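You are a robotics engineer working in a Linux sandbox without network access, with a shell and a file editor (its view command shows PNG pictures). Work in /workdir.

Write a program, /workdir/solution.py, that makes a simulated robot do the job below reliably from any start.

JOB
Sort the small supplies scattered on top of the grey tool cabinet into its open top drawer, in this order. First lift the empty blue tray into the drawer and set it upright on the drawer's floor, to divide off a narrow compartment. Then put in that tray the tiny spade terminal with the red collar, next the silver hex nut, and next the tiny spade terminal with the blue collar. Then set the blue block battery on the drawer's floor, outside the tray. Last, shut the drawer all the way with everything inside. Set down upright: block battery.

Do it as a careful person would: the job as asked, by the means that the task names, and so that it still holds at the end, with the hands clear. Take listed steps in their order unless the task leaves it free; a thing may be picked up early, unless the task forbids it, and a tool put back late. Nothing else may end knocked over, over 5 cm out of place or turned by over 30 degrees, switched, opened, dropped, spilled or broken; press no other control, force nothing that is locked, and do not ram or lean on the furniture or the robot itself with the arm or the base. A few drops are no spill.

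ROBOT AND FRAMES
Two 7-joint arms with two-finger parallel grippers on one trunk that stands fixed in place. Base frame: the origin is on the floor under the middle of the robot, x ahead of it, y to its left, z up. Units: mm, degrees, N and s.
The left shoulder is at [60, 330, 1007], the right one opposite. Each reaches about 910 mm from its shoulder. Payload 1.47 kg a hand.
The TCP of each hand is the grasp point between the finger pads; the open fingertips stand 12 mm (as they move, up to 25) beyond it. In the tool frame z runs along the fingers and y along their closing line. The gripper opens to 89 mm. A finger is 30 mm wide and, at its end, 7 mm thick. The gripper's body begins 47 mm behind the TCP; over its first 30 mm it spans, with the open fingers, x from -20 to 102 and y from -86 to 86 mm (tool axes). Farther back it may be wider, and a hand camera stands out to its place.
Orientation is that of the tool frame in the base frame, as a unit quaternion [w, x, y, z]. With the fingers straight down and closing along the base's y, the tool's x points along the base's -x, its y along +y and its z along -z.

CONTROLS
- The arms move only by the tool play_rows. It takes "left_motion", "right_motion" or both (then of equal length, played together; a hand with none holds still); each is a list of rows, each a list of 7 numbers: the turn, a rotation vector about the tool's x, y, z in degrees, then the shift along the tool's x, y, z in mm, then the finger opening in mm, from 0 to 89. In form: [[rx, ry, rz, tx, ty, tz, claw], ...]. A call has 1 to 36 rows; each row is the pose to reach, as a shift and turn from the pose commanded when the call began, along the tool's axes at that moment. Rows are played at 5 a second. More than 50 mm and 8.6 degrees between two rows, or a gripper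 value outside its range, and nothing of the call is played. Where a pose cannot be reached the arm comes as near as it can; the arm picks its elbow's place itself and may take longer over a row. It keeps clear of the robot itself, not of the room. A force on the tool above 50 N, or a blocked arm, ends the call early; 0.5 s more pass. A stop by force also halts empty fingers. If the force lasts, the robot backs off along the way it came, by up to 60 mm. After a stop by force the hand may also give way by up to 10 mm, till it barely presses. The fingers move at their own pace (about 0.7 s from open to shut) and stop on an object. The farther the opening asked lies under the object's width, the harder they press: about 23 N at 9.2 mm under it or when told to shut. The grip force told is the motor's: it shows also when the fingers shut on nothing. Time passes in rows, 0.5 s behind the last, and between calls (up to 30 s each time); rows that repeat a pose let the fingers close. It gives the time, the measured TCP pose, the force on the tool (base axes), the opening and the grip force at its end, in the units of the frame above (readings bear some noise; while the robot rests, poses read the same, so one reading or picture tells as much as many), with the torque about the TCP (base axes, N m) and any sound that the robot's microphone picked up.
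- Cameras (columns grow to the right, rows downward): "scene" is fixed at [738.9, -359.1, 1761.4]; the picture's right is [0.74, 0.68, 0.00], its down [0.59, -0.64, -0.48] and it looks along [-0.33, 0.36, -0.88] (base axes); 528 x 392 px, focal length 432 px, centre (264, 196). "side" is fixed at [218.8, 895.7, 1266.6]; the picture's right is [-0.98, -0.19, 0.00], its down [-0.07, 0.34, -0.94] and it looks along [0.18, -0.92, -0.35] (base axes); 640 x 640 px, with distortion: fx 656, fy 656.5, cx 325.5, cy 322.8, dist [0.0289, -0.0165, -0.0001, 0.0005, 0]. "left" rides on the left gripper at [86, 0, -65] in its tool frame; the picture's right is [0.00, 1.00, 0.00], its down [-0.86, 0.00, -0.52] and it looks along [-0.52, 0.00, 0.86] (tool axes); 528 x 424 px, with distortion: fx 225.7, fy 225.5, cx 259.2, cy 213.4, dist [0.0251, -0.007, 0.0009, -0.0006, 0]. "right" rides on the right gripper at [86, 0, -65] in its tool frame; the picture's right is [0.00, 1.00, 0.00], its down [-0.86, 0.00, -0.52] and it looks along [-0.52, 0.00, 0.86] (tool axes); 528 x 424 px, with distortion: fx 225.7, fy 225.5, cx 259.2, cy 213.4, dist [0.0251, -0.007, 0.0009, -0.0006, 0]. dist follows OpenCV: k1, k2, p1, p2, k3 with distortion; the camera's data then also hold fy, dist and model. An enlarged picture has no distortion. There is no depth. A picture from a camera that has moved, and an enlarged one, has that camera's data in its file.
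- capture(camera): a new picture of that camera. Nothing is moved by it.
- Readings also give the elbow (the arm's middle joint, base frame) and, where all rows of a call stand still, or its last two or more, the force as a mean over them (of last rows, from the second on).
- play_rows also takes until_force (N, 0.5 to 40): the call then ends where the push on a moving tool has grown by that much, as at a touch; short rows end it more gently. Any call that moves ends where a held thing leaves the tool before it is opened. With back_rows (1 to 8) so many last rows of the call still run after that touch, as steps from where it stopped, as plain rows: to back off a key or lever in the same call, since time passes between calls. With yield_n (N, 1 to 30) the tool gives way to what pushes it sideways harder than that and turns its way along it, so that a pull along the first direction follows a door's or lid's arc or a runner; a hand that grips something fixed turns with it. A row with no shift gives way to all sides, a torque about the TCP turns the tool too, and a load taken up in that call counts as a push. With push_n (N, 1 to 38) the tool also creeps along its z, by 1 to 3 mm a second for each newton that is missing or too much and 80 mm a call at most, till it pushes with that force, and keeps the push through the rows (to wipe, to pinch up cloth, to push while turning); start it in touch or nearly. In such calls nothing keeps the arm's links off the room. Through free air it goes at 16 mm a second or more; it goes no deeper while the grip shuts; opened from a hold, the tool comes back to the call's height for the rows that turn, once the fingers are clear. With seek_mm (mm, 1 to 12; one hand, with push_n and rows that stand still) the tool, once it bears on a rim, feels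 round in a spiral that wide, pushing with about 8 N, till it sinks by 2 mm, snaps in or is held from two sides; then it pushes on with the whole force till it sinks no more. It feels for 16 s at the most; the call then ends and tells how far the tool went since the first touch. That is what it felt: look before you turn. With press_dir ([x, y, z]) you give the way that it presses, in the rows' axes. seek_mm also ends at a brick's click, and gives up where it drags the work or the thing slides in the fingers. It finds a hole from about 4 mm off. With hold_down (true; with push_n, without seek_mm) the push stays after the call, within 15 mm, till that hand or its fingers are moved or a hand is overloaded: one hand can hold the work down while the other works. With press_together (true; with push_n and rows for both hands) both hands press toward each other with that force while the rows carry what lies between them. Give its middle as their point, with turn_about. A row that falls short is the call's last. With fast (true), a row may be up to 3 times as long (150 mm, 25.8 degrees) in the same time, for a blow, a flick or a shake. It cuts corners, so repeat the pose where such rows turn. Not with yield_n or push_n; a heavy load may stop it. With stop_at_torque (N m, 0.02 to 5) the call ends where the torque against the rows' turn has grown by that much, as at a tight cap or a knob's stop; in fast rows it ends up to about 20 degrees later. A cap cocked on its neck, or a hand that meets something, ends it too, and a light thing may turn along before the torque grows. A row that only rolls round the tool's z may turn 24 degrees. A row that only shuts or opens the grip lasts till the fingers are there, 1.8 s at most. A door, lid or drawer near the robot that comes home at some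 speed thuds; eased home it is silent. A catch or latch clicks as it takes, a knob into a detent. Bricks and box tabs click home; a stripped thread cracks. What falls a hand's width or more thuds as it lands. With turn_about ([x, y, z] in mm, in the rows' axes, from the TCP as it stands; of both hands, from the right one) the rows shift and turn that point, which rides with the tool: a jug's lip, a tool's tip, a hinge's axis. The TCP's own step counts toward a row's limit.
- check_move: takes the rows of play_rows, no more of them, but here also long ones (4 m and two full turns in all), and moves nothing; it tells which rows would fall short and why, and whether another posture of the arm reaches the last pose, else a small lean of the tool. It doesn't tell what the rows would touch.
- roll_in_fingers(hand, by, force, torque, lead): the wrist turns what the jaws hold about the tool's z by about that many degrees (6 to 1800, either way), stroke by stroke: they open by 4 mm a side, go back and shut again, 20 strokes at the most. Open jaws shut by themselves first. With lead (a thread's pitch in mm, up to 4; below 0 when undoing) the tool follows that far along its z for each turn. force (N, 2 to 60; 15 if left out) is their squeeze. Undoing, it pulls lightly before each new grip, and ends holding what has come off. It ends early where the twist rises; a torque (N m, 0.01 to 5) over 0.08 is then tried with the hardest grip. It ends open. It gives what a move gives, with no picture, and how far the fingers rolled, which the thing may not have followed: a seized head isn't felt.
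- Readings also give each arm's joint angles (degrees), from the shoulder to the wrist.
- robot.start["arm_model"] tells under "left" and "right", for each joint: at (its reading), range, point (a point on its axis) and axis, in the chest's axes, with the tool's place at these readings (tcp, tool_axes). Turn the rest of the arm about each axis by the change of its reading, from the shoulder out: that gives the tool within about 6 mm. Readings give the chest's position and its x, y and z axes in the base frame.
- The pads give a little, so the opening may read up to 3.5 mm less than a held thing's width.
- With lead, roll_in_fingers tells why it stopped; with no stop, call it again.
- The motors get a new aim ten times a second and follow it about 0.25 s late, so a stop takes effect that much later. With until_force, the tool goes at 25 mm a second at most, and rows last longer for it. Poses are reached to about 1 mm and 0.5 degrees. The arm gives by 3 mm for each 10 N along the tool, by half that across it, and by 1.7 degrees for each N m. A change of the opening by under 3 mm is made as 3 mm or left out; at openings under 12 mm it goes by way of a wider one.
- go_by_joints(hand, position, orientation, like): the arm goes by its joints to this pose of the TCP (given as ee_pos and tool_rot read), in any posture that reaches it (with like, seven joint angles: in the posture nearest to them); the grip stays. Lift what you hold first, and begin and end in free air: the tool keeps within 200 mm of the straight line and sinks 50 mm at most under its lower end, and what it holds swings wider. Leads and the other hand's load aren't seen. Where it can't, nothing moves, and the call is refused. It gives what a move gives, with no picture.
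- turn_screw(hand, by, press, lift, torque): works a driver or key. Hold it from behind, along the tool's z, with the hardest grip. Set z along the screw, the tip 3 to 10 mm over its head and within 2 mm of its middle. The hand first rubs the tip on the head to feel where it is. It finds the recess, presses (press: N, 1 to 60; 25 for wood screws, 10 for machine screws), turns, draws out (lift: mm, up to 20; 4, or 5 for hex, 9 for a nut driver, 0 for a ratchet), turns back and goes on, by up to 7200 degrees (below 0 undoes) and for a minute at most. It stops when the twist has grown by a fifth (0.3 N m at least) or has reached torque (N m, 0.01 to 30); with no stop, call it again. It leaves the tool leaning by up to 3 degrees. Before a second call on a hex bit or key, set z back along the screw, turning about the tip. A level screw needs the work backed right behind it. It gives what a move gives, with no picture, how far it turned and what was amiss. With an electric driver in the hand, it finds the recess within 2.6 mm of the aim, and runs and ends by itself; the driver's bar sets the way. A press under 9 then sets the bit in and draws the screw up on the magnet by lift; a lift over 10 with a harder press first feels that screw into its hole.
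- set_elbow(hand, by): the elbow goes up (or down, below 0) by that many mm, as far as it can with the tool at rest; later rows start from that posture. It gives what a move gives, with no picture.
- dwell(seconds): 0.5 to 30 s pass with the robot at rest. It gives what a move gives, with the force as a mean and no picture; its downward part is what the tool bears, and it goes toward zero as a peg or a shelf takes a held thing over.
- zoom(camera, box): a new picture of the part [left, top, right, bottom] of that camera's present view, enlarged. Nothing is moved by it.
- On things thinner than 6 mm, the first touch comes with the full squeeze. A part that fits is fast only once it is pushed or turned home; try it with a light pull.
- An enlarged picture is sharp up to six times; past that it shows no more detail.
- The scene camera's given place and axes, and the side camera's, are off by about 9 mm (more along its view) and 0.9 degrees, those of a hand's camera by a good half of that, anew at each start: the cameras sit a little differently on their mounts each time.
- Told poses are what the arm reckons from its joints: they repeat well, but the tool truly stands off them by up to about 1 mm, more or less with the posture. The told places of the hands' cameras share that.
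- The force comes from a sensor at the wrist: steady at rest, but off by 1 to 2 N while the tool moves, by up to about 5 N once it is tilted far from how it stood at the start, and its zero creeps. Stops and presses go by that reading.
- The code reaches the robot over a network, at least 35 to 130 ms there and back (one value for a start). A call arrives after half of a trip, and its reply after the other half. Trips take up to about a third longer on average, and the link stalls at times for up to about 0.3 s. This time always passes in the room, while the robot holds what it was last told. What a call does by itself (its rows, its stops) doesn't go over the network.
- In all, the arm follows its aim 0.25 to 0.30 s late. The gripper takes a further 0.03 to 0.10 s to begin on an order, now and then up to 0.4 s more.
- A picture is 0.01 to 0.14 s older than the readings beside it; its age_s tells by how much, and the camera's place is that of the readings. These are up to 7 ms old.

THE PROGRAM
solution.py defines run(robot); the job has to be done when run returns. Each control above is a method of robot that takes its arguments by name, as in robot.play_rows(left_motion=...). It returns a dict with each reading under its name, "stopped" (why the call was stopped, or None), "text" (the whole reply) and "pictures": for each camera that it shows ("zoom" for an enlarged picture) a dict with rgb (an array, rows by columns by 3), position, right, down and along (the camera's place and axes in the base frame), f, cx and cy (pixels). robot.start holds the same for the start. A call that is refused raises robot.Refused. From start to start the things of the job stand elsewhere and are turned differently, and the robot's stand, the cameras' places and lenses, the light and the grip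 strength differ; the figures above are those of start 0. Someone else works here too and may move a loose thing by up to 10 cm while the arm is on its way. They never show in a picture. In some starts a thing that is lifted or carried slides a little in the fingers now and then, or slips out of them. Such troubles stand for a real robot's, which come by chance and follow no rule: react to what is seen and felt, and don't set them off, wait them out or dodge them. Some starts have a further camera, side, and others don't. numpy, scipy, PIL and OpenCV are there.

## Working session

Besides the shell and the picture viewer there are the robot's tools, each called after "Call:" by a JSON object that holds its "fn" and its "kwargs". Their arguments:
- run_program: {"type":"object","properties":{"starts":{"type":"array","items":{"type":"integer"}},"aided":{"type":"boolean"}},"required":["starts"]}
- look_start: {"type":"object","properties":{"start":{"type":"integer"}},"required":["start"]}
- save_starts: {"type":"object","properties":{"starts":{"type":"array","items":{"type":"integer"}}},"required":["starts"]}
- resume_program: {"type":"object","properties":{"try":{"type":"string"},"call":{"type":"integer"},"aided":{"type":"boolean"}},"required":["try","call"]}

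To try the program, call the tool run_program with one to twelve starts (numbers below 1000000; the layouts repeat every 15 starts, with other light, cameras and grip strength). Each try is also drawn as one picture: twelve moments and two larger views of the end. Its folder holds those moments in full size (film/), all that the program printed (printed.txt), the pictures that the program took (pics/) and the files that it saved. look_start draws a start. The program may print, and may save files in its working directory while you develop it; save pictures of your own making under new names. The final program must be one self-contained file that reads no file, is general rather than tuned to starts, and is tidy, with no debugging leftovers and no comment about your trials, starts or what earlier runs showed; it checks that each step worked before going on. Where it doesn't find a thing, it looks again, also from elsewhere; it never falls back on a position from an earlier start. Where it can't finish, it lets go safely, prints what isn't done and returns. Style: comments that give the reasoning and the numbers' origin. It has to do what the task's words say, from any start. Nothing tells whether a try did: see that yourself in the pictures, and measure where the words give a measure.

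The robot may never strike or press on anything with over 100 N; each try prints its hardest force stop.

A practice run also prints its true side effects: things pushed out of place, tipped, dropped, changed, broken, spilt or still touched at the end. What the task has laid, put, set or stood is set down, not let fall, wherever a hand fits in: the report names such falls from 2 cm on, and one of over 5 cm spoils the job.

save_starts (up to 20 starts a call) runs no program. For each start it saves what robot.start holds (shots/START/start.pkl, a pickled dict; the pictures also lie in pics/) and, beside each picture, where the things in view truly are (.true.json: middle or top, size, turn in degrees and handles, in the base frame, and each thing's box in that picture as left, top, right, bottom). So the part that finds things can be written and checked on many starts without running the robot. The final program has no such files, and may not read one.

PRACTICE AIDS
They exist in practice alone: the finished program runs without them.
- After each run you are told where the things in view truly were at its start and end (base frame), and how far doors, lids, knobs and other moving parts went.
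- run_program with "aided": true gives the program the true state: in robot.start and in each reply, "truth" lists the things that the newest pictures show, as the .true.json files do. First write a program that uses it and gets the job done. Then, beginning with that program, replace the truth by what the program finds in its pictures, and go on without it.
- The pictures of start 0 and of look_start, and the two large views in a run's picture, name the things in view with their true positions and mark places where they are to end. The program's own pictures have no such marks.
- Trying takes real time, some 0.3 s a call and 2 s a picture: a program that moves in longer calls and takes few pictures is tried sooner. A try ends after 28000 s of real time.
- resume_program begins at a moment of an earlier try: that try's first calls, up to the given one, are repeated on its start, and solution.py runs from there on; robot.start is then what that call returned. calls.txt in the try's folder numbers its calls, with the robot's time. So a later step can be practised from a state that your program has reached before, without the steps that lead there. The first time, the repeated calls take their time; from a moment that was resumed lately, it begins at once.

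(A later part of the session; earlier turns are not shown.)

Call:
{"fn": "run_program", "kwargs": {"starts": [31,32,34,35,36]}}

```text
start 31: the program crashed; ended at 4 s after 1 calls; force stops 0; side effects: none; picture: runs/025_start31/film.png
truly, at the start (base frame, mm): small parts tray middle [618.0, 32.0, 971.0], turned -98.0 degrees; top tool cabinet drawer inside top [431.0, 60.0, 799.0], turned -90.0 degrees; red spade terminal middle [462.0, -7.0, 962.0], turned 81.0 degrees; hex nut middle [505.0, -49.0, 962.0], turned -5.0 degrees; blue spade terminal middle [539.0, -14.0, 962.0], turned -109.0 degrees; block battery middle [449.0, 148.0, 984.0], turned -143.0 degrees; top tool cabinet drawer middle [331.0, 60.0, 841.0], slid to 200.0 (shut 0.0, open 375.0)
truly, at the end (base frame, mm): small parts tray middle [618.0, 32.0, 971.0], turned -98.0 degrees; top tool cabinet drawer inside top [431.0, 60.0, 799.0], turned -90.0 degrees; red spade terminal middle [462.0, -7.0, 962.0], turned 81.0 degrees; hex nut middle [505.0, -49.0, 962.0], turned -5.0 degrees; blue spade terminal middle [539.0, -14.0, 962.0], turned -109.0 degrees; block battery middle [449.0, 148.0, 984.0], turned -143.0 degrees; top tool cabinet drawer middle [331.0, 60.0, 841.0], slid to 200.0 (shut 0.0, open 375.0); kitchen scale tare button middle [626.0, 231.0, 979.0], slid to -0.0 (shut 0.0, open 2.0); kitchen scale middle [710.0, 289.0, 969.0], turned -88.0 degrees; alcohol bottle cap middle [600.0, 560.0, 968.0], turned -110.0 degrees; alcohol bottle middle [600.0, 560.0, 916.0], turned -110.0 degrees; tape measure middle [334.0, 273.0, 832.0], turned -105.0 degrees; sponge middle [800.0, 69.0, 976.0]; hex key set middle [370.0, 115.0, 813.0], turned -72.0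 degrees; flux brush middle [516.0, 613.0, 863.0], turned 86.0 degrees
truly, parts that move: top tool cabinet drawer slides from 0 (shut) to 375 (open) mm: 200 at the start, 200 to 200 on the way, 200 at the end; kitchen scale tare button slides from 0 (shut) to 2 (open) mm: -0 at the start, -0 to -0 on the way, -0 at the end

    def print(*a,**k): _log('MISHAP',*a)
                       ~~~~^^^^^^^^^^^^^
  File "solution.py", line 1731, in _log
    with np.printoptions(precision=1,suppress=True,linewidth=250): print(*a,file=_LOG,flush=True)
                                                                   ~~~~~^^^^^^^^^^^^^^^^^^^^^^^^^
  File "solution.py", line 1822, in print
    def print(*a,**k): _log('MISHAP',*a)
                       ~~~~^^^^^^^^^^^^^
  File "solution.py", line 1731, in _log
    with np.printoptions(precision=1,suppress=True,linewidth=250): print(*a,file=_LOG,flush=True)
                                                                   ~~~~~^^^^^^^^^^^^^^^^^^^^^^^^^
  File "solution.py", line 1822, in print
    def print(*a,**k): _log('MISHAP',*a)
                       ~~~~^^^^^^^^^^^^^
  File "solution.py", line 1731, in _log
    with np.printoptions(precision=1,suppress=True,linewidth=250): print(*a,file=_LOG,flush=True)
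                                                                   ~~~~~^^^^^^^^^^^^^^^^^^^^^^^^^
  File "solution.py", line 1822, in print
    def print(*a,**k): _log('MISHAP',*a)
                       ~~~~^^^^^^^^^^^^^
  File "solution.py", line 1731, in _log
    with np.printoptions(precision=1,suppress=True,linewidth=250): print(*a,file=_LOG,flush=True)
                                                                   ~~~~~^^^^^^^^^^^^^^^^^^^^^^^^^
  File "solution.py", line 1822, in print
    def print(*a,**k): _log('MISHAP',*a)
                       ~~~~^^^^^^^^^^^^^
  File "solution.py", line 1731, in _log
    with np.printoptions(precision=1,suppress=True,linewidth=250): print(*a,file=_LOG,flush=True)
         ~~~~~~~~~~~~~~~^^^^^^^^^^^^^^^^^^^^^^^^^^^^^^^^^^^^^^^^^
    return next(self.gen)
    token = _set_printoptions(*args, **kwargs)
    new_opt = _make_options_dict(precision, threshold, edgeitems, linewidth,
                                 suppress, nanstr, infstr, sign, formatter,
                                 floatmode, legacy)
RecursionError: maximum recursion depth exceeded

start 32: the program crashed; ended at 4 s after 1 calls; force stops 0; side effects: none; picture: runs/025_start32/film.png
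truly, at the start (base frame, mm): small parts tray middle [603.0, 150.0, 971.0], turned -2.0 degrees; top tool cabinet drawer inside top [431.0, 60.0, 799.0], turned -90.0 degrees; red spade terminal middle [501.0, 142.0, 962.0], turned 45.0 degrees; hex nut middle [553.0, 16.0, 962.0], turned 140.0 degrees; blue spade terminal middle [461.0, -87.0, 962.0], turned -80.0 degrees; block battery middle [502.0, -201.0, 984.0], turned 42.0 degrees; top tool cabinet drawer middle [331.0, 60.0, 841.0], slid to 200.0 (shut 0.0, open 375.0); kitchen scale tare button middle [626.0, 256.0, 979.0], slid to -0.0 (shut 0.0, open 2.0); tape measure middle [334.0, 273.0, 832.0], turned -105.0 degrees; hex key set middle [370.0, 115.0, 813.0], turned -72.0 degrees
truly, at the end (base frame, mm): small parts tray middle [603.0, 150.0, 971.0], turned -2.0 degrees; top tool cabinet drawer inside top [431.0, 60.0, 799.0], turned -90.0 degrees; red spade terminal middle [501.0, 142.0, 962.0], turned 45.0 degrees; hex nut middle [553.0, 16.0, 962.0], turned 140.0 degrees; blue spade terminal middle [461.0, -87.0, 962.0], turned -80.0 degrees; block battery middle [502.0, -201.0, 984.0], turned 42.0 degrees; top tool cabinet drawer middle [331.0, 60.0, 841.0], slid to 200.0 (shut 0.0, open 375.0); kitchen scale tare button middle [626.0, 256.0, 979.0], slid to -0.0 (shut 0.0, open 2.0); kitchen scale middle [710.0, 314.0, 969.0], turned -88.0 degrees; alcohol bottle cap middle [600.0, 560.0, 968.0], turned -110.0 degrees; sponge middle [800.0, 94.0, 976.0]; alcohol bottle middle [600.0, 560.0, 916.0], turned -110.0 degrees; tape measure middle [334.0, 273.0, 832.0], turned -105.0 degrees; hex key set middle [370.0, 115.0, 813.0], turned -72.0 degrees; flux brush middle [516.0, 613.0, 863.0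], turned 86.0 degrees
truly, parts that move: top tool cabinet drawer slides from 0 (shut) to 375 (open) mm: 200 at the start, 200 to 200 on the way, 200 at the end; kitchen scale tare button slides from 0 (shut) to 2 (open) mm: -0 at the start, -0 to -0 on the way, -0 at the end

    def print(*a,**k): _log('MISHAP',*a)
                       ~~~~^^^^^^^^^^^^^
  File "solution.py", line 1731, in _log
    with np.printoptions(precision=1,suppress=True,linewidth=250): print(*a,file=_LOG,flush=True)
                                                                   ~~~~~^^^^^^^^^^^^^^^^^^^^^^^^^
  File "solution.py", line 1822, in print
    def print(*a,**k): _log('MISHAP',*a)
                       ~~~~^^^^^^^^^^^^^
  File "solution.py", line 1731, in _log
    with np.printoptions(precision=1,suppress=True,linewidth=250): print(*a,file=_LOG,flush=True)
                                                                   ~~~~~^^^^^^^^^^^^^^^^^^^^^^^^^
  File "solution.py", line 1822, in print
    def print(*a,**k): _log('MISHAP',*a)
                       ~~~~^^^^^^^^^^^^^
  File "solution.py", line 1731, in _log
    with np.printoptions(precision=1,suppress=True,linewidth=250): print(*a,file=_LOG,flush=True)
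                                                                   ~~~~~^^^^^^^^^^^^^^^^^^^^^^^^^
  File "solution.py", line 1822, in print
    def print(*a,**k): _log('MISHAP',*a)
                       ~~~~^^^^^^^^^^^^^
  File "solution.py", line 1731, in _log
    with np.printoptions(precision=1,suppress=True,linewidth=250): print(*a,file=_LOG,flush=True)
                                                                   ~~~~~^^^^^^^^^^^^^^^^^^^^^^^^^
  File "solution.py", line 1822, in print
    def print(*a,**k): _log('MISHAP',*a)
                       ~~~~^^^^^^^^^^^^^
  File "solution.py", line 1731, in _log
    with np.printoptions(precision=1,suppress=True,linewidth=250): print(*a,file=_LOG,flush=True)
         ~~~~~~~~~~~~~~~^^^^^^^^^^^^^^^^^^^^^^^^^^^^^^^^^^^^^^^^^
    return next(self.gen)
    token = _set_printoptions(*args, **kwargs)
    new_opt = _make_options_dict(precision, threshold, edgeitems, linewidth,
                                 suppress, nanstr, infstr, sign, formatter,
                                 floatmode, legacy)
RecursionError: maximum recursion depth exceeded

start 34: the program crashed; ended at 4 s after 1 calls; force stops 0; side effects: none; picture: runs/025_start34/film.png
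truly, at the start (base frame, mm): small parts tray middle [587.0, 6.0, 971.0], turned 9.0 degrees; top tool cabinet drawer inside top [431.0, 10.0, 799.0], turned -90.0 degrees; red spade terminal middle [515.0, 289.0, 962.0], turned 17.0 degrees; hex nut middle [456.0, -9.0, 962.0], turned -123.0 degrees; blue spade terminal middle [569.0, -99.0, 962.0], turned 10.0 degrees; block battery middle [699.0, -106.0, 984.0], turned 41.0 degrees; top tool cabinet drawer middle [331.0, 10.0, 841.0], slid to 200.0 (shut 0.0, open 375.0); kitchen scale tare button middle [578.0, 152.0, 979.0], slid to -0.0 (shut 0.0, open 2.0); tape measure middle [334.0, 223.0, 832.0], turned -105.0 degrees; kitchen scale middle [662.0, 210.0, 969.0], turned -88.0 degrees; hex key set middle [370.0, 65.0, 813.0], turned -72.0 degrees
truly, at the end (base frame, mm): small parts tray middle [587.0, 6.0, 971.0], turned 9.0 degrees; top tool cabinet drawer inside top [431.0, 10.0, 799.0], turned -90.0 degrees; red spade terminal middle [515.0, 289.0, 962.0], turned 17.0 degrees; hex nut middle [456.0, -9.0, 962.0], turned -123.0 degrees; blue spade terminal middle [569.0, -99.0, 962.0], turned 10.0 degrees; block battery middle [699.0, -106.0, 984.0], turned 41.0 degrees; top tool cabinet drawer middle [331.0, 10.0, 841.0], slid to 200.0 (shut 0.0, open 375.0); kitchen scale tare button middle [578.0, 152.0, 979.0], slid to -0.0 (shut 0.0, open 2.0); kitchen scale middle [662.0, 210.0, 969.0], turned -88.0 degrees; alcohol bottle cap middle [600.0, 510.0, 968.0], turned -110.0 degrees; alcohol bottle middle [600.0, 510.0, 916.0], turned -110.0 degrees; tape measure middle [334.0, 223.0, 832.0], turned -105.0 degrees; sponge middle [752.0, -10.0, 976.0]; flux brush middle [516.0, 563.0, 863.0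], turned 86.0 degrees; wire brush middle [851.0, 565.0, 1218.0], turned 0.0 degrees; hex key set middle [370.0, 65.0, 813.0], turned -72.0 degrees
truly, parts that move: top tool cabinet drawer slides from 0 (shut) to 375 (open) mm: 200 at the start, 200 to 200 on the way, 200 at the end; kitchen scale tare button slides from 0 (shut) to 2 (open) mm: -0 at the start, -0 to -0 on the way, -0 at the end

    def print(*a,**k): _log('MISHAP',*a)
                       ~~~~^^^^^^^^^^^^^
  File "solution.py", line 1731, in _log
    with np.printoptions(precision=1,suppress=True,linewidth=250): print(*a,file=_LOG,flush=True)
                                                                   ~~~~~^^^^^^^^^^^^^^^^^^^^^^^^^
  File "solution.py", line 1822, in print
    def print(*a,**k): _log('MISHAP',*a)
                       ~~~~^^^^^^^^^^^^^
  File "solution.py", line 1731, in _log
    with np.printoptions(precision=1,suppress=True,linewidth=250): print(*a,file=_LOG,flush=True)
                                                                   ~~~~~^^^^^^^^^^^^^^^^^^^^^^^^^
  File "solution.py", line 1822, in print
    def print(*a,**k): _log('MISHAP',*a)
                       ~~~~^^^^^^^^^^^^^
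  File "solution.py", line 1731, in _log
    with np.printoptions(precision=1,suppress=True,linewidth=250): print(*a,file=_LOG,flush=True)
                                                                   ~~~~~^^^^^^^^^^^^^^^^^^^^^^^^^
  File "solution.py", line 1822, in print
    def print(*a,**k): _log('MISHAP',*a)
                       ~~~~^^^^^^^^^^^^^
  File "solution.py", line 1731, in _log
    with np.printoptions(precision=1,suppress=True,linewidth=250): print(*a,file=_LOG,flush=True)
                                                                   ~~~~~^^^^^^^^^^^^^^^^^^^^^^^^^
  File "solution.py", line 1822, in print
    def print(*a,**k): _log('MISHAP',*a)
                       ~~~~^^^^^^^^^^^^^
  File "solution.py", line 1731, in _log
    with np.printoptions(precision=1,suppress=True,linewidth=250): print(*a,file=_LOG,flush=True)
         ~~~~~~~~~~~~~~~^^^^^^^^^^^^^^^^^^^^^^^^^^^^^^^^^^^^^^^^^
    return next(self.gen)
    token = _set_printoptions(*args, **kwargs)
    new_opt = _make_options_dict(precision, threshold, edgeitems, linewidth,
                                 suppress, nanstr, infstr, sign, formatter,
                                 floatmode, legacy)
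RecursionError: maximum recursion depth exceeded

start 35: the program crashed; ended at 4 s after 1 calls; force stops 0; side effects: none; picture: runs/025_start35/film.png
truly, at the start (base frame, mm): small parts tray middle [635.0, -85.0, 971.0], turned 73.0 degrees; top tool cabinet drawer inside top [431.0, 60.0, 799.0], turned -90.0 degrees; red spade terminal middle [500.0, 148.0, 962.0], turned -100.0 degrees; hex nut middle [603.0, -194.0, 962.0], turned -29.0 degrees; blue spade terminal middle [528.0, -56.0, 962.0], turned 109.0 degrees; block battery middle [471.0, -185.0, 984.0], turned 48.0 degrees; top tool cabinet drawer middle [331.0, 60.0, 841.0], slid to 200.0 (shut 0.0, open 375.0); kitchen scale tare button middle [626.0, 43.0, 979.0], slid to -0.0 (shut 0.0, open 2.0)
truly, at the end (base frame, mm): small parts tray middle [635.0, -85.0, 971.0], turned 73.0 degrees; top tool cabinet drawer inside top [431.0, 60.0, 799.0], turned -90.0 degrees; red spade terminal middle [500.0, 148.0, 962.0], turned -100.0 degrees; hex nut middle [603.0, -194.0, 962.0], turned -29.0 degrees; blue spade terminal middle [528.0, -56.0, 962.0], turned 109.0 degrees; block battery middle [471.0, -185.0, 984.0], turned 48.0 degrees; top tool cabinet drawer middle [331.0, 60.0, 841.0], slid to 200.0 (shut 0.0, open 375.0); kitchen scale middle [710.0, 101.0, 969.0], turned -88.0 degrees; kitchen scale tare button middle [626.0, 43.0, 979.0], slid to -0.0 (shut 0.0, open 2.0); alcohol bottle cap middle [600.0, 560.0, 968.0], turned -110.0 degrees; alcohol bottle middle [600.0, 560.0, 916.0], turned -110.0 degrees; tape measure middle [334.0, 273.0, 832.0], turned -105.0 degrees; hex key set middle [370.0, 115.0, 813.0], turned -72.0 degrees; flux brush middle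 [516.0, 613.0, 863.0], turned 86.0 degrees
truly, parts that move: top tool cabinet drawer slides from 0 (shut) to 375 (open) mm: 200 at the start, 200 to 200 on the way, 200 at the end; kitchen scale tare button slides from 0 (shut) to 2 (open) mm: -0 at the start, -0 to -0 on the way, -0 at the end

    def print(*a,**k): _log('MISHAP',*a)
                       ~~~~^^^^^^^^^^^^^
  File "solution.py", line 1731, in _log
    with np.printoptions(precision=1,suppress=True,linewidth=250): print(*a,file=_LOG,flush=True)
                                                                   ~~~~~^^^^^^^^^^^^^^^^^^^^^^^^^
  File "solution.py", line 1822, in print
    def print(*a,**k): _log('MISHAP',*a)
                       ~~~~^^^^^^^^^^^^^
  File "solution.py", line 1731, in _log
    with np.printoptions(precision=1,suppress=True,linewidth=250): print(*a,file=_LOG,flush=True)
                                                                   ~~~~~^^^^^^^^^^^^^^^^^^^^^^^^^
  File "solution.py", line 1822, in print
    def print(*a,**k): _log('MISHAP',*a)
                       ~~~~^^^^^^^^^^^^^
  File "solution.py", line 1731, in _log
    with np.printoptions(precision=1,suppress=True,linewidth=250): print(*a,file=_LOG,flush=True)
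                                                                   ~~~~~^^^^^^^^^^^^^^^^^^^^^^^^^
  File "solution.py", line 1822, in print
    def print(*a,**k): _log('MISHAP',*a)
                       ~~~~^^^^^^^^^^^^^
  File "solution.py", line 1731, in _log
    with np.printoptions(precision=1,suppress=True,linewidth=250): print(*a,file=_LOG,flush=True)
                                                                   ~~~~~^^^^^^^^^^^^^^^^^^^^^^^^^
  File "solution.py", line 1822, in print
    def print(*a,**k): _log('MISHAP',*a)
                       ~~~~^^^^^^^^^^^^^
  File "solution.py", line 1731, in _log
    with np.printoptions(precision=1,suppress=True,linewidth=250): print(*a,file=_LOG,flush=True)
         ~~~~~~~~~~~~~~~^^^^^^^^^^^^^^^^^^^^^^^^^^^^^^^^^^^^^^^^^
    return next(self.gen)
    token = _set_printoptions(*args, **kwargs)
    new_opt = _make_options_dict(precision, threshold, edgeitems, linewidth,
                                 suppress, nanstr, infstr, sign, formatter,
                                 floatmode, legacy)
RecursionError: maximum recursion depth exceeded

start 36: the program crashed; ended at 4 s after 1 calls; force stops 0; side effects: none; picture: runs/025_start36/film.png
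truly, at the start (base frame, mm): small parts tray middle [679.0, 7.0, 971.0], turned 13.0 degrees; top tool cabinet drawer inside top [431.0, 60.0, 799.0], turned -90.0 degrees; red spade terminal middle [653.0, 122.0, 962.0], turned -78.0 degrees; hex nut middle [469.0, 342.0, 962.0], turned -37.0 degrees; blue spade terminal middle [481.0, 194.0, 962.0], turned 115.0 degrees; block battery middle [564.0, -181.0, 984.0], turned 32.0 degrees; top tool cabinet drawer middle [331.0, 60.0, 841.0], slid to 200.0 (shut 0.0, open 375.0); kitchen scale tare button middle [626.0, 241.0, 979.0], slid to -0.0 (shut 0.0, open 2.0); tape measure middle [334.0, 273.0, 832.0], turned -105.0 degrees
truly, at the end (base frame, mm): small parts tray middle [679.0, 7.0, 971.0], turned 13.0 degrees; top tool cabinet drawer inside top [431.0, 60.0, 799.0], turned -90.0 degrees; red spade terminal middle [653.0, 122.0, 962.0], turned -78.0 degrees; hex nut middle [469.0, 342.0, 962.0], turned -37.0 degrees; blue spade terminal middle [481.0, 194.0, 962.0], turned 115.0 degrees; block battery middle [564.0, -181.0, 984.0], turned 32.0 degrees; top tool cabinet drawer middle [331.0, 60.0, 841.0], slid to 200.0 (shut 0.0, open 375.0); kitchen scale tare button middle [626.0, 241.0, 979.0], slid to -0.0 (shut 0.0, open 2.0); kitchen scale middle [710.0, 299.0, 969.0], turned -88.0 degrees; alcohol bottle cap middle [600.0, 560.0, 968.0], turned -110.0 degrees; sponge middle [800.0, 79.0, 976.0]; alcohol bottle middle [600.0, 560.0, 916.0], turned -110.0 degrees; tape measure middle [334.0, 273.0, 832.0], turned -105.0 degrees; hex key set middle [370.0, 115.0, 813.0], turned -72.0 degrees; flux brush middle [516.0, 613.0, 863.0], turned 86.0 degrees
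truly, parts that move: top tool cabinet drawer slides from 0 (shut) to 375 (open) mm: 200 at the start, 200 to 200 on the way, 200 at the end; kitchen scale tare button slides from 0 (shut) to 2 (open) mm: -0 at the start, -0 to -0 on the way, -0 at the end

    def print(*a,**k): _log('MISHAP',*a)
                       ~~~~^^^^^^^^^^^^^
  File "solution.py", line 1731, in _log
    with np.printoptions(precision=1,suppress=True,linewidth=250): print(*a,file=_LOG,flush=True)
                                                                   ~~~~~^^^^^^^^^^^^^^^^^^^^^^^^^
  File "solution.py", line 1822, in print
    def print(*a,**k): _log('MISHAP',*a)
                       ~~~~^^^^^^^^^^^^^
  File "solution.py", line 1731, in _log
    with np.printoptions(precision=1,suppress=True,linewidth=250): print(*a,file=_LOG,flush=True)
                                                                   ~~~~~^^^^^^^^^^^^^^^^^^^^^^^^^
  File "solution.py", line 1822, in print
    def print(*a,**k): _log('MISHAP',*a)
                       ~~~~^^^^^^^^^^^^^
  File "solution.py", line 1731, in _log
    with np.printoptions(precision=1,suppress=True,linewidth=250): print(*a,file=_LOG,flush=True)
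                                                                   ~~~~~^^^^^^^^^^^^^^^^^^^^^^^^^
  File "solution.py", line 1822, in print
    def print(*a,**k): _log('MISHAP',*a)
                       ~~~~^^^^^^^^^^^^^
  File "solution.py", line 1731, in _log
    with np.printoptions(precision=1,suppress=True,linewidth=250): print(*a,file=_LOG,flush=True)
                                                                   ~~~~~^^^^^^^^^^^^^^^^^^^^^^^^^
  File "solution.py", line 1822, in print
    def print(*a,**k): _log('MISHAP',*a)
                       ~~~~^^^^^^^^^^^^^
  File "solution.py", line 1731, in _log
    with np.printoptions(precision=1,suppress=True,linewidth=250): print(*a,file=_LOG,flush=True)
         ~~~~~~~~~~~~~~~^^^^^^^^^^^^^^^^^^^^^^^^^^^^^^^^^^^^^^^^^
    return next(self.gen)
    token = _set_printoptions(*args, **kwargs)
    new_opt = _make_options_dict(precision, threshold, edgeitems, linewidth,
                                 suppress, nanstr, infstr, sign, formatter,
                                 floatmode, legacy)
RecursionError: maximum recursion depth exceeded
```

```bash
cd /workdir && wc -l src/*.py && cat dev/x_edge.py && cat dev/edge.sh && cat dev/build.sh && cat dev/drops.py
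```

```text
   93 src/p1_geom.py
  208 src/p2_view.py
  143 src/p3_find.py
  222 src/p4_things.py
  282 src/p5_arm.py
  775 src/p6_job.py
 1723 total

# provoked drops of the small parts as they pass the top's edge (or later on the way down), again and again
_ARMED=[None]; _play0=Arm._play; _sd0=Job.set_down; _IN=[False]; _RNG=[None]
def _sd(s,arm):
    _IN[0]=True
    try: return _sd0(s,arm)
    finally: _IN[0]=False
Job.set_down=_sd
def _play(s,poses,**o):
    j=_JOB[0]
    if _IN[0] and _ARMED[0] and j.hold:
        ks=[k for k,p in enumerate(poses) if _ARMED[0](p.position)]
        if ks:
            _ARMED[0]=None; _play0(s,poses[:ks[0]+1],**o); _log('DROP',j.hold.kind,s.pose.position)
            s.opening=s.width+8; _play0(s,[s.pose]*3); s.opening=0.0; _play0(s,[s.pose]*3); return 'forced slip'
    return _play0(s,poses,**o)
Arm._play=_play
def _push_back(job,panel0):
    cab=job.cabinet
    if panel0-cab.panel<5: return
    arm=job.use(job.arms['left']); start=job.fingers_at(cab.panel-48-27)
    arm.move(start.at_height(CARRY_HEIGHT),opening=6); job.lower(arm,start); arm.feel(job.fingers_at(panel0-48-15),25.0)
    arm.move(arm.pose.moved([-15,0,0]),speed=50); job.rise(arm)
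    panel=find_panel([job.view_from(arm,cab.world(-110.0,0.0,TOP+200),cab.yaw-90)],cab)
    shift,cab.panel=np.array([panel-cab.panel,0]),panel; _log('PUSHED',panel)
    job.tools=np.roll(job.tools,int(round(shift[0]/2)),0)
    for things in (job.placed,job.last_place):
        things.update({k:replace(t,xy=t.xy+shift) for k,t in things.items() if t.z<TOP})
_print=print
def print(*a,**k): _log('MISHAP',*a)
def _run(robot):
    job=Job(robot); job.persist("first look",job.get_bearings,3); panel0=job.cabinet.panel
    job.persist('tray',lambda _: job.stow('tray'),14); job.park()
    rng=np.random.default_rng(int(abs(job.placed['tray'].xy.sum())*1000)+__SEED__); alive=list(SMALL_PARTS)
    for n in range(__N__):
        if not alive: break
        kind=alive[0]; alive=alive[1:]+[kind]; x=rng.uniform(385,420); z=rng.uniform(900,1000)
        _ARMED[0]=(lambda p:p[0]<x) if rng.random()<__P__ else (lambda p:p[2]<z and p[0]<340)
        try:
            if kind in job.placed:
                try:
                    del job.placed[kind]; thing,view=job.locate(kind); arm,grasp=job.choose_grasp(kind,thing,view)
                    if grasp is None or grasp.cost>25: job.placed[kind]=thing; continue
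                    job.pick_up(kind,thing,arm,grasp); job.rise(arm); arm.move(replace(arm.pose,position=job.cabinet.world(70.,0.,CARRY_HEIGHT)))
                    job.hold.thing=replace(thing,z=TOP); job.set_down(arm)
                except Mishap as e: print(e); job.recover()
            job.persist(kind,lambda _: job.stow(kind),14); _log('RESULT',kind,'ok')
        except GiveUp as e: _log('RESULT',kind,'FAILED',e); job.stand_down(); alive.remove(kind)
        _push_back(job,panel0); job.park()
#!/bin/bash
cd /workdir; sed "s/__N__/$1/; s/__SEED__/$2/; s/__P__/$3/" dev/x_edge.py > dev/x.py; dev/build.sh dev/x.py
#!/bin/bash
cd /workdir; if [ "$1" = final ]; then cat src/p*.py > solution.py; else cat src/p*.py dev/hook.py $1 > solution.py; fi; python3 -c "import ast;ast.parse(open('solution.py').read())"
import sys,re
n=bad=0; only='-f' in sys.argv
for r in sys.argv[1:]:
    if r=='-f': continue
    out=[];pend=False
    for i,l in enumerate(open(r+'/log.txt')):
        if l.startswith('DROP'):
            a=re.findall(r'-?\d+\.?\d*',l); out.append('%s:%d %s@%.0f,%.0f,%.0f'%(r[-2:],i,l.split()[1],*map(float,a[:3]))); pend=True; n+=1
        elif not pend:
            if 'FAILED' in l: out.append('%s:%d (no drop) %s'%(r[-2:],i,l[7:].strip()))
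        elif '> locate' in l:
            m=re.search(r'Thing\((.*?),(.*?) z(\d+) yaw(\S+).*view(\d+)',l); out[-1]+=' >T' if m[3]=='802' else ' >%.0f,%.0f/%s'%(float(m[1]),float(m[2]),m[4])
        elif '> draw_out' in l and 'True' in l: out[-1]+=' PULL'
        elif '> plan_rake' in l:
            m=re.search(r' p(\S+) r(\S+)\) \[(.*?)\]',l); out[-1]+=' RAKE(p%s r%s %s)'%(m[1],m[2],','.join('%.0f'%float(x) for x in m[3].split()[:2])) if m else ' norake'
        elif '> pick_up' in l: out[-1]+=' pick'+re.search(r' c(\d+)',l)[1]
        elif l.startswith('MISHAP') and 'forced' not in l: out[-1]+=' [%s]'%l.split(':',1)[-1].strip()[:28]
        elif l.startswith('RESULT'):
            if 'FAILED' in l: out[-1]+=' '+l[l.index('FAILED'):].strip()[:26]; bad+=1
            pend=False
    for o in out:
        if not only or 'FAILED' in o or '[' in o: print(o)
print(n,'drops',bad,'failed')
```

```bash
cd /workdir && cat src/p1_geom.py src/p5_arm.py
```

```text
"""Sort a tray, two spade terminals, a nut and a battery into the tool cabinet's open drawer, and shut it.

All looking is done with the hand cameras.  They first measure their own mounts on the mat's
pattern and find the cabinet, the drawer and the tools in it.  Each thing is then found from
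above, taken with a grasp that has room, and lowered till it bears.  It counts as put away only
when a new look shows it in its place; until then the same step looks for it and takes it again,
which also mends a slip or a thing that someone has moved.
"""
from contextlib import suppress
from dataclasses import astuple, dataclass, field, replace
from functools import cached_property, lru_cache
from itertools import cycle, islice, product

import cv2
import numpy as np
from scipy.optimize import least_squares
from scipy.spatial.transform import Rotation

# ---------------------------------------------------------------------------
# Sizes in mm.  Those of the furniture and the things are their given sizes,
# filled in by touch and from enlarged pictures.  Where anything stands is
# found anew in every run.
# ---------------------------------------------------------------------------
TOP = 960.0             # the mat on top of the cabinet
RIM_TOP = 970.0         # the rim round the mat
RIM_WIDTH = 8.0
CABINET_WIDTH = 680.0
CABINET_DEPTH = 460.0
FLOOR = 799.0           # the drawer's floor
DRAWER_WIDTH = 600.0    # inside
DRAWER_DEPTH = 402.0
PANEL_TOP = 930.6       # the drawer's front panel
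PANEL_THICK = 16.0
LINER = 4.0             # the drawer's own front wall, behind the panel
HANDLE_OUT = 32.0       # how far the pull stands before the panel
TRAY = np.array([130.0, 90.0, 22.0])
TRAY_WALL = 3.0
TRAY_FLOOR = 3.0
BATTERY = np.array([26.0, 17.5, 45.0])   # the case, without its 3 mm snaps
TERMINAL = np.array([22.0, 8.0, 5.0])
NUT = np.array([11.5, 11.5, 5.0])        # across its corners

# The robot, from its description and its arm model.
SIDE = {"left": 1, "right": -1}
CAMERA = np.array([86.0, 0.0, -65.0])    # hand camera in the tool frame
CAMERA_LEAN = 31.0      # the tool leaning so much makes that camera look straight down
WRIST = (76.0, 247.0)   # the wrist joint lies this far beside and behind the TCP
REACH = 639.0           # from shoulder to wrist: 10 mm short of a straight arm
# Fingertips beyond the TCP against the opening, felt on the mat.
TIP_BY_OPENING = ([0, 15, 25, 40, 60, 89], [24.6, 25.4, 25.2, 24.3, 21.3, 12.6])
UP = np.array([0.0, 0.0, 1.0])


def turn(axis, degrees):
    return Rotation.from_euler(axis, degrees, degrees=True).as_matrix()


def heading(degrees):
    """Level unit vector in that direction."""
    return turn("z", degrees)[:, 0]


def wrap(degrees, period=360.0):
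    return (degrees + period / 2) % period - period / 2


def tip_length(opening):
    return float(np.interp(opening, *TIP_BY_OPENING))


def hand_boxes(opening):
    """The hand as boxes (low corner, high corner) in the tool frame, read off
    its outline in enlarged side pictures.  The first two are the finger ends."""
    half, tip = opening / 2, tip_length(opening)
    knuckle = float(np.interp(opening, [0, 20, 89], [56, 61, 86]))
    sided = [((-15, half, tip - 9), (15, half + 7, tip)),
             ((-15, half, tip - 40), (15, half + 13, tip - 9)),
             ((-15, half, tip - 52), (15, half + 20, tip - 40)),
             ((-12, half, tip - 62), (12, (half + 20 + knuckle) / 2, tip - 52)),
             ((-12, half, -95), (12, knuckle, tip - 62))]
    boxes = []
    for low, high in sided:
        boxes += [(low, high), ((low[0], -high[1], low[2]), (high[0], -low[1], high[2]))]
    boxes += [((-24, -51, -75), (24, 51, -47)),      # body
              ((-38, -51, -190), (38, 56, -75)),     # body and flange
              ((-54, -20, -123), (-28, 20, -84)),    # box on the hand's back
              ((38, -14, -130), (108, 14, -66))]     # camera and its stalk
    return np.array(boxes, float)


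def corners(low, high):
    return np.array([[x, y, z] for x in (low[0], high[0])
                     for y in (low[1], high[1]) for z in (low[2], high[2])], float)


# ---------------------------------------------------------------------------
# Arms
# ---------------------------------------------------------------------------
class Mishap(Exception):
    """A step didn't go as planned; it can be tried again."""


class GiveUp(Exception):
    """The job can't be finished."""


FINGERS_DOWN = np.diag([1.0, -1.0, -1.0])


@dataclass(frozen=True)
class Pose:
    """The TCP with the fingers down and the camera's side (tool x) toward `yaw`, then
    tilted about the tool's x (roll) and y (pitch; above 0 the camera's side rises).
    yaw is not wrapped: it tells which way round the wrist has to turn."""
    position: np.ndarray
    yaw: float
    pitch: float = 0.0
    roll: float = 0.0

    @classmethod
    def of(cls, position, axes):
        """From a rotation matrix; yaw comes out within 180 degrees of 0."""
        normal = np.cross(-UP, axes[:, 2])
        sine = np.linalg.norm(normal)
        lean = Rotation.from_rotvec(normal * np.arctan2(sine, -axes[2, 2]) / max(sine, 1e-9))
        plumb = lean.as_matrix().T @ axes
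        roll, pitch, _ = Rotation.from_matrix(plumb.T @ axes).as_rotvec(degrees=True)
        return cls(np.array(position, float), np.degrees(np.arctan2(plumb[1, 0], plumb[0, 0])), pitch, roll)

    @classmethod
    def putting(cls, tool_point, world_point, yaw, pitch=0.0, roll=0.0):
        """The pose that brings a point of the tool frame to a point of the world."""
        pose = cls(np.zeros(3), yaw, pitch, roll)
        return pose.moved(world_point - pose.axes @ tool_point)

    @cached_property
    def axes(self):
        tilt = Rotation.from_rotvec([self.roll, self.pitch, 0], degrees=True).as_matrix()
        return turn("z", self.yaw) @ FINGERS_DOWN @ tilt

    def moved(self, shift):
        return replace(self, position=self.position + shift)

    def at_height(self, z):
        return self.moved((z - self.position[2]) * UP)

    def world(self, tool_points):
        return self.position + tool_points @ self.axes.T

    def tips_at(self, z, opening):
        """Raised or lowered till the lowest corner of a fingertip is at that height."""
        side, tip = opening / 2 + 7, tip_length(opening)
        return self.moved((z - self.world(corners((-15, -side, tip), (15, side, tip)))[:, 2].min()) * UP)

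    def toward(self, other, share):
        return Pose(*(a + share * (b - a) for a, b in zip(astuple(self), astuple(other))))


class Arm:
    def __init__(self, robot, name):
        self.robot, self.name, self.camera = robot, name, Camera()
        self.readings = robot.start
        self.opening = min(89.0, self.width)    # as commanded
        self.model = {key: np.array(value, float) for key, value in robot.start["arm_model"][name].items()}
        self.chest = np.array(robot.start["chest position"]), np.transpose(robot.start["chest axes"])
        self.shoulder = self.links(self.joints)[0][0]
        # A wall stands close on the right.  Until the cabinet tells where, the elbow keeps near the shoulder.
        self.least_elbow_y = -abs(self.shoulder[1]) - 30

    @property
    def width(self):
        return self.readings[self.name + "_grip_width"]

    @property
    def joints(self):
        return np.array(self.readings[self.name + "_joint angles"], float)

    @property
    def pose(self):
        w, *xyz = self.readings[self.name + "_tool_rot"]
        pose = Pose.of(self.readings[self.name + "_ee_pos"], Rotation.from_quat([*xyz, w]).as_matrix())
        # Joint 7 reads about 0 when the camera's side points away from the shoulder.
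        by_joint = self.azimuth(pose.position) + SIDE[self.name] * self.joints[6]
        return replace(pose, yaw=by_joint + wrap(pose.yaw - by_joint))

    def azimuth(self, point):
        return np.degrees(np.arctan2(point[1] - self.shoulder[1], point[0] - self.shoulder[0]))

    def distance(self, point):
        return np.linalg.norm(point[:2] - self.shoulder[:2])

    def unwound(self, pose):
        outward = self.azimuth(pose.position)
        return replace(pose, yaw=outward + wrap(pose.yaw - outward))

    def wrist(self, pose):
        """The wrist joint from the shoulder, and how far joint 7 stands from its middle."""
        x, y, z = pose.axes.T
        span = pose.position - WRIST[1] * z - self.shoulder
        outward = heading(self.azimuth(self.shoulder + span))
        ahead = np.array([outward @ x, outward @ y])
        ahead /= np.linalg.norm(ahead)
        return span - WRIST[0] * (ahead[0] * x + ahead[1] * y), abs(np.degrees(np.arctan2(ahead[1], ahead[0])))

    def can_take(self, pose):
        """A quick test.  Near joint 7's end (175 degrees) the arm would swing its elbow instead."""
        span, twist = self.wrist(pose)
        return np.linalg.norm(span) < REACH and twist < 145

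    def drawn_in(self, pose):
        """The pose, moved toward the shoulder as far as is needed to reach it."""
        inward = -heading(self.azimuth(pose.position))
        for _ in range(80):
            if np.linalg.norm(self.wrist(pose)[0]) < REACH:
                break
            pose = pose.moved(2 * inward)
        return pose

    def links(self, joints):
        """For these joint angles: a point on each joint's axis, those axes, the TCP and the tool's axes."""
        model, (shift, spin), points, axes = self.model, self.chest, [], []
        turns = Rotation.from_rotvec(model["axis"] * (joints - model["at"])[:, None], degrees=True).as_matrix()
        for point, axis, joint in zip(model["point"], model["axis"], turns):
            points.append(shift + spin @ point)
            axes.append(spin @ axis)
            shift, spin = points[-1] - spin @ joint @ point, spin @ joint
        return np.array(points), np.array(axes), shift + spin @ model["tcp"], spin @ model["tool_axes"].T

    def can_go(self, *goals):
        """The thorough test.  The arm follows rows with the least joint motion, so its posture on
        the way is known beforehand: no joint may near its end, nor the elbow the wall or the top."""
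        joints, (low, high) = self.joints, self.model["range"].T
        least_y = min(self.least_elbow_y, self.links(joints)[0][3, 1] - 3)
        for pose in self._path(goals, 220.0):
            for _ in range(2):
                points, axes, tcp, tool = self.links(joints)
                miss = [*(pose.position - tcp), *Rotation.from_matrix(pose.axes @ tool.T).as_rotvec()]
                jacobian = np.vstack([np.cross(axes, tcp - points).T, axes.T])
                joints = joints + np.degrees(np.linalg.pinv(jacobian) @ miss)
            if points[3, 1] < least_y or points[3, 2] < TOP + 140 or np.any((joints < low + 8) | (joints > high - 8)):
                return False
        return True

    def _play(self, poses, **options):
        """Play poses as rows, in as many calls as they need.  Returns why it stopped, or None."""
        while poses:
            start, rows = self.pose, []
            for pose in poses[:36]:
                if rows and abs(pose.yaw - start.yaw) > 150:    # a row's turn has to stay under 180
                    break
                rows.append([*Rotation.from_matrix(start.axes.T @ pose.axes).as_rotvec(degrees=True),
                             *((pose.position - start.position) @ start.axes), self.opening])
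            try:
                self.readings = self.robot.play_rows(**{self.name + "_motion": np.array(rows).tolist()}, **options)
            except self.robot.Refused as refusal:
                return str(refusal)
            if self.readings["stopped"]:
                return self.readings["stopped"]
            poses = poses[len(rows):]
        return None

    def _between(self, start, goal, share):
        """The wrist goes round the shoulder in an arc: a chord would fold the arm and push the elbow back."""
        pose = start.toward(goal, share)
        spans = [self.wrist(each)[0] * [1, 1, 0] for each in (start, goal, pose)]
        first, last, now = np.linalg.norm(spans, axis=1)
        return pose.moved(spans[2] * ((first + share * (last - first)) / now - 1))

    def _path(self, goals, speed):
        """Legs that each start and end slowly, so no corner is cut."""
        poses, start = [], self.pose
        for goal in goals:
            swing = abs(goal.yaw - start.yaw) + np.hypot(goal.pitch - start.pitch, goal.roll - start.roll)
            places = [self._between(start, goal, share).position for share in np.linspace(0, 1, 9)]
            length = 8 * np.linalg.norm(np.diff(places, axis=0), axis=1).max()
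            # Five rows a second, each of 8.6 degrees at most.
            count = int(np.ceil(max(length / (speed / 5), swing / 7.8))) + 2
            paces = np.minimum(np.minimum(np.arange(1, count + 1), np.arange(count, 0, -1)), 3)
            poses += [self._between(start, goal, share) for share in np.cumsum(paces) / paces.sum()]
            start = goal
        return poses

    def move(self, *goals, speed=220.0, opening=None):
        """Go through free air."""
        if opening is not None:
            self.opening = float(opening)
        stopped = self._play(self._path(goals, speed))
        miss = np.linalg.norm(self.pose.position - goals[-1].position)
        if stopped or miss > 12:
            raise Mishap(stopped or f"the {self.name} hand fell short by {miss:.0f} mm")

    def straighten(self):
        """Joints 1 and 3 drift against each other from move to move; undo that, in free air."""
        like = self.joints
        if abs(like[2]) > 12:
            like[0], like[2] = like[0] + like[2], 0.0
            with suppress(self.robot.Refused):      # nothing has moved then, and the drift does no harm yet
                self.readings = self.robot.go_by_joints(
                    hand=self.name, position=self.readings[self.name + "_ee_pos"],
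                    orientation=self.readings[self.name + "_tool_rot"], like=like.tolist())

    def feel(self, goal, force, speed=25.0):
        """Go toward the goal till something pushes back that hard.  True if it did."""
        start = self.pose
        count = max(1, int(np.ceil(np.linalg.norm(goal.position - start.position) / (speed / 5))))
        stopped = self._play([start.toward(goal, (k + 1) / count) for k in range(count)], until_force=force)
        if stopped and "as much as was asked" not in stopped:
            raise Mishap(stopped)
        return bool(stopped)

    def grip(self, opening):
        self.opening = float(opening)
        stopped = self._play([self.pose] * 3)
        if stopped:
            raise Mishap(stopped)

    def look(self):
        reply = self.robot.capture(camera=self.name)
        return View(reply["pictures"][self.name], self.camera, self.width)

    def look_closely(self, view, point, radius):
        """An enlarged picture of that much round a point of the present view."""
        height, width = view.rgb.shape[:2]
        spots = view.pixel(point + corners([-radius, -radius, 0], [radius, radius, 0]))
        # Past six times, enlarging shows no more.
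        half = np.minimum(max(np.ptp(spots, axis=0).max() / 2, width / 12), [width / 2, height / 2])
        middle = np.clip((spots.min(0) + spots.max(0)) / 2, half, [width, height] - half)
        box = np.round([*(middle - half), *(middle + half)]).astype(int).tolist()
        reply = self.robot.zoom(camera=self.name, box=box)
        return View(reply["pictures"]["zoom"], self.camera, self.width)


# ---------------------------------------------------------------------------
# Room to move
# ---------------------------------------------------------------------------
def edge_points(low, high, spacing):
    ends = corners(low, high)
    return np.vstack([np.linspace(a, b, 2 + int(np.abs(b - a).sum() / spacing))
                      for k, a in enumerate(ends) for b in ends[:k] if np.count_nonzero(a - b) == 1])


@lru_cache(maxsize=None)
def hand_points(opening):
    """Points on the hand's edges, and how much air each should have under it."""
    parts = [edge_points(low, high, 3 if k < 4 else 6) for k, (low, high) in enumerate(hand_boxes(opening))]
    air = np.concatenate([np.full(len(part), 0.0 if k < 2 else 4.0) for k, part in enumerate(parts)])
    return np.vstack(parts), air


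class Relief:
    """Heights over a grid.  The hand comes from above, so all below a height counts as solid;
    unless there are other heights for what goes in sideways, beneath the cabinet's front rail."""

    def __init__(self, grid, heights, beneath=None):
        beneath = heights if beneath is None else beneath
        ceiling = PANEL_TOP - 8     # 4 mm of air under the rail, on top of those that hand_room takes off
        self.grid, self.levels = grid, np.unique([*np.unique(heights), *np.unique(beneath), ceiling])
        maps = []
        for level in self.levels:
            solid = ((beneath if level <= ceiling else heights) >= level).astype(np.uint8)
            outside, inside = (np.minimum(cv2.distanceTransform(mask, cv2.DIST_L2, 5), 99)
                               for mask in (1 - solid, solid))
            maps.append((outside - inside + solid - 0.5) * grid.cell)
        self.maps = np.array(maps + [np.full(grid.shape, 99.0)])

    def room(self, points, air=0.0, shifts=np.zeros(2)):
        """The least level distance from these points to anything that reaches higher than
        they do; with many shifts, one such distance for each."""
        cells = np.round((points[:, :2] - self.grid.origin + shifts[..., None, :]) / self.grid.cell).astype(int)
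        rows, cols = np.moveaxis(np.clip(cells, 0, np.array(self.grid.shape) - 1), -1, 0)
        return self.maps[np.searchsorted(self.levels, points[:, 2] - air, "right"), rows, cols].min(-1)

    def hand_room(self, pose, opening, shifts=np.zeros(2)):
        points, air = hand_points(round(opening))
        return self.room(pose.world(points), air, shifts)
```

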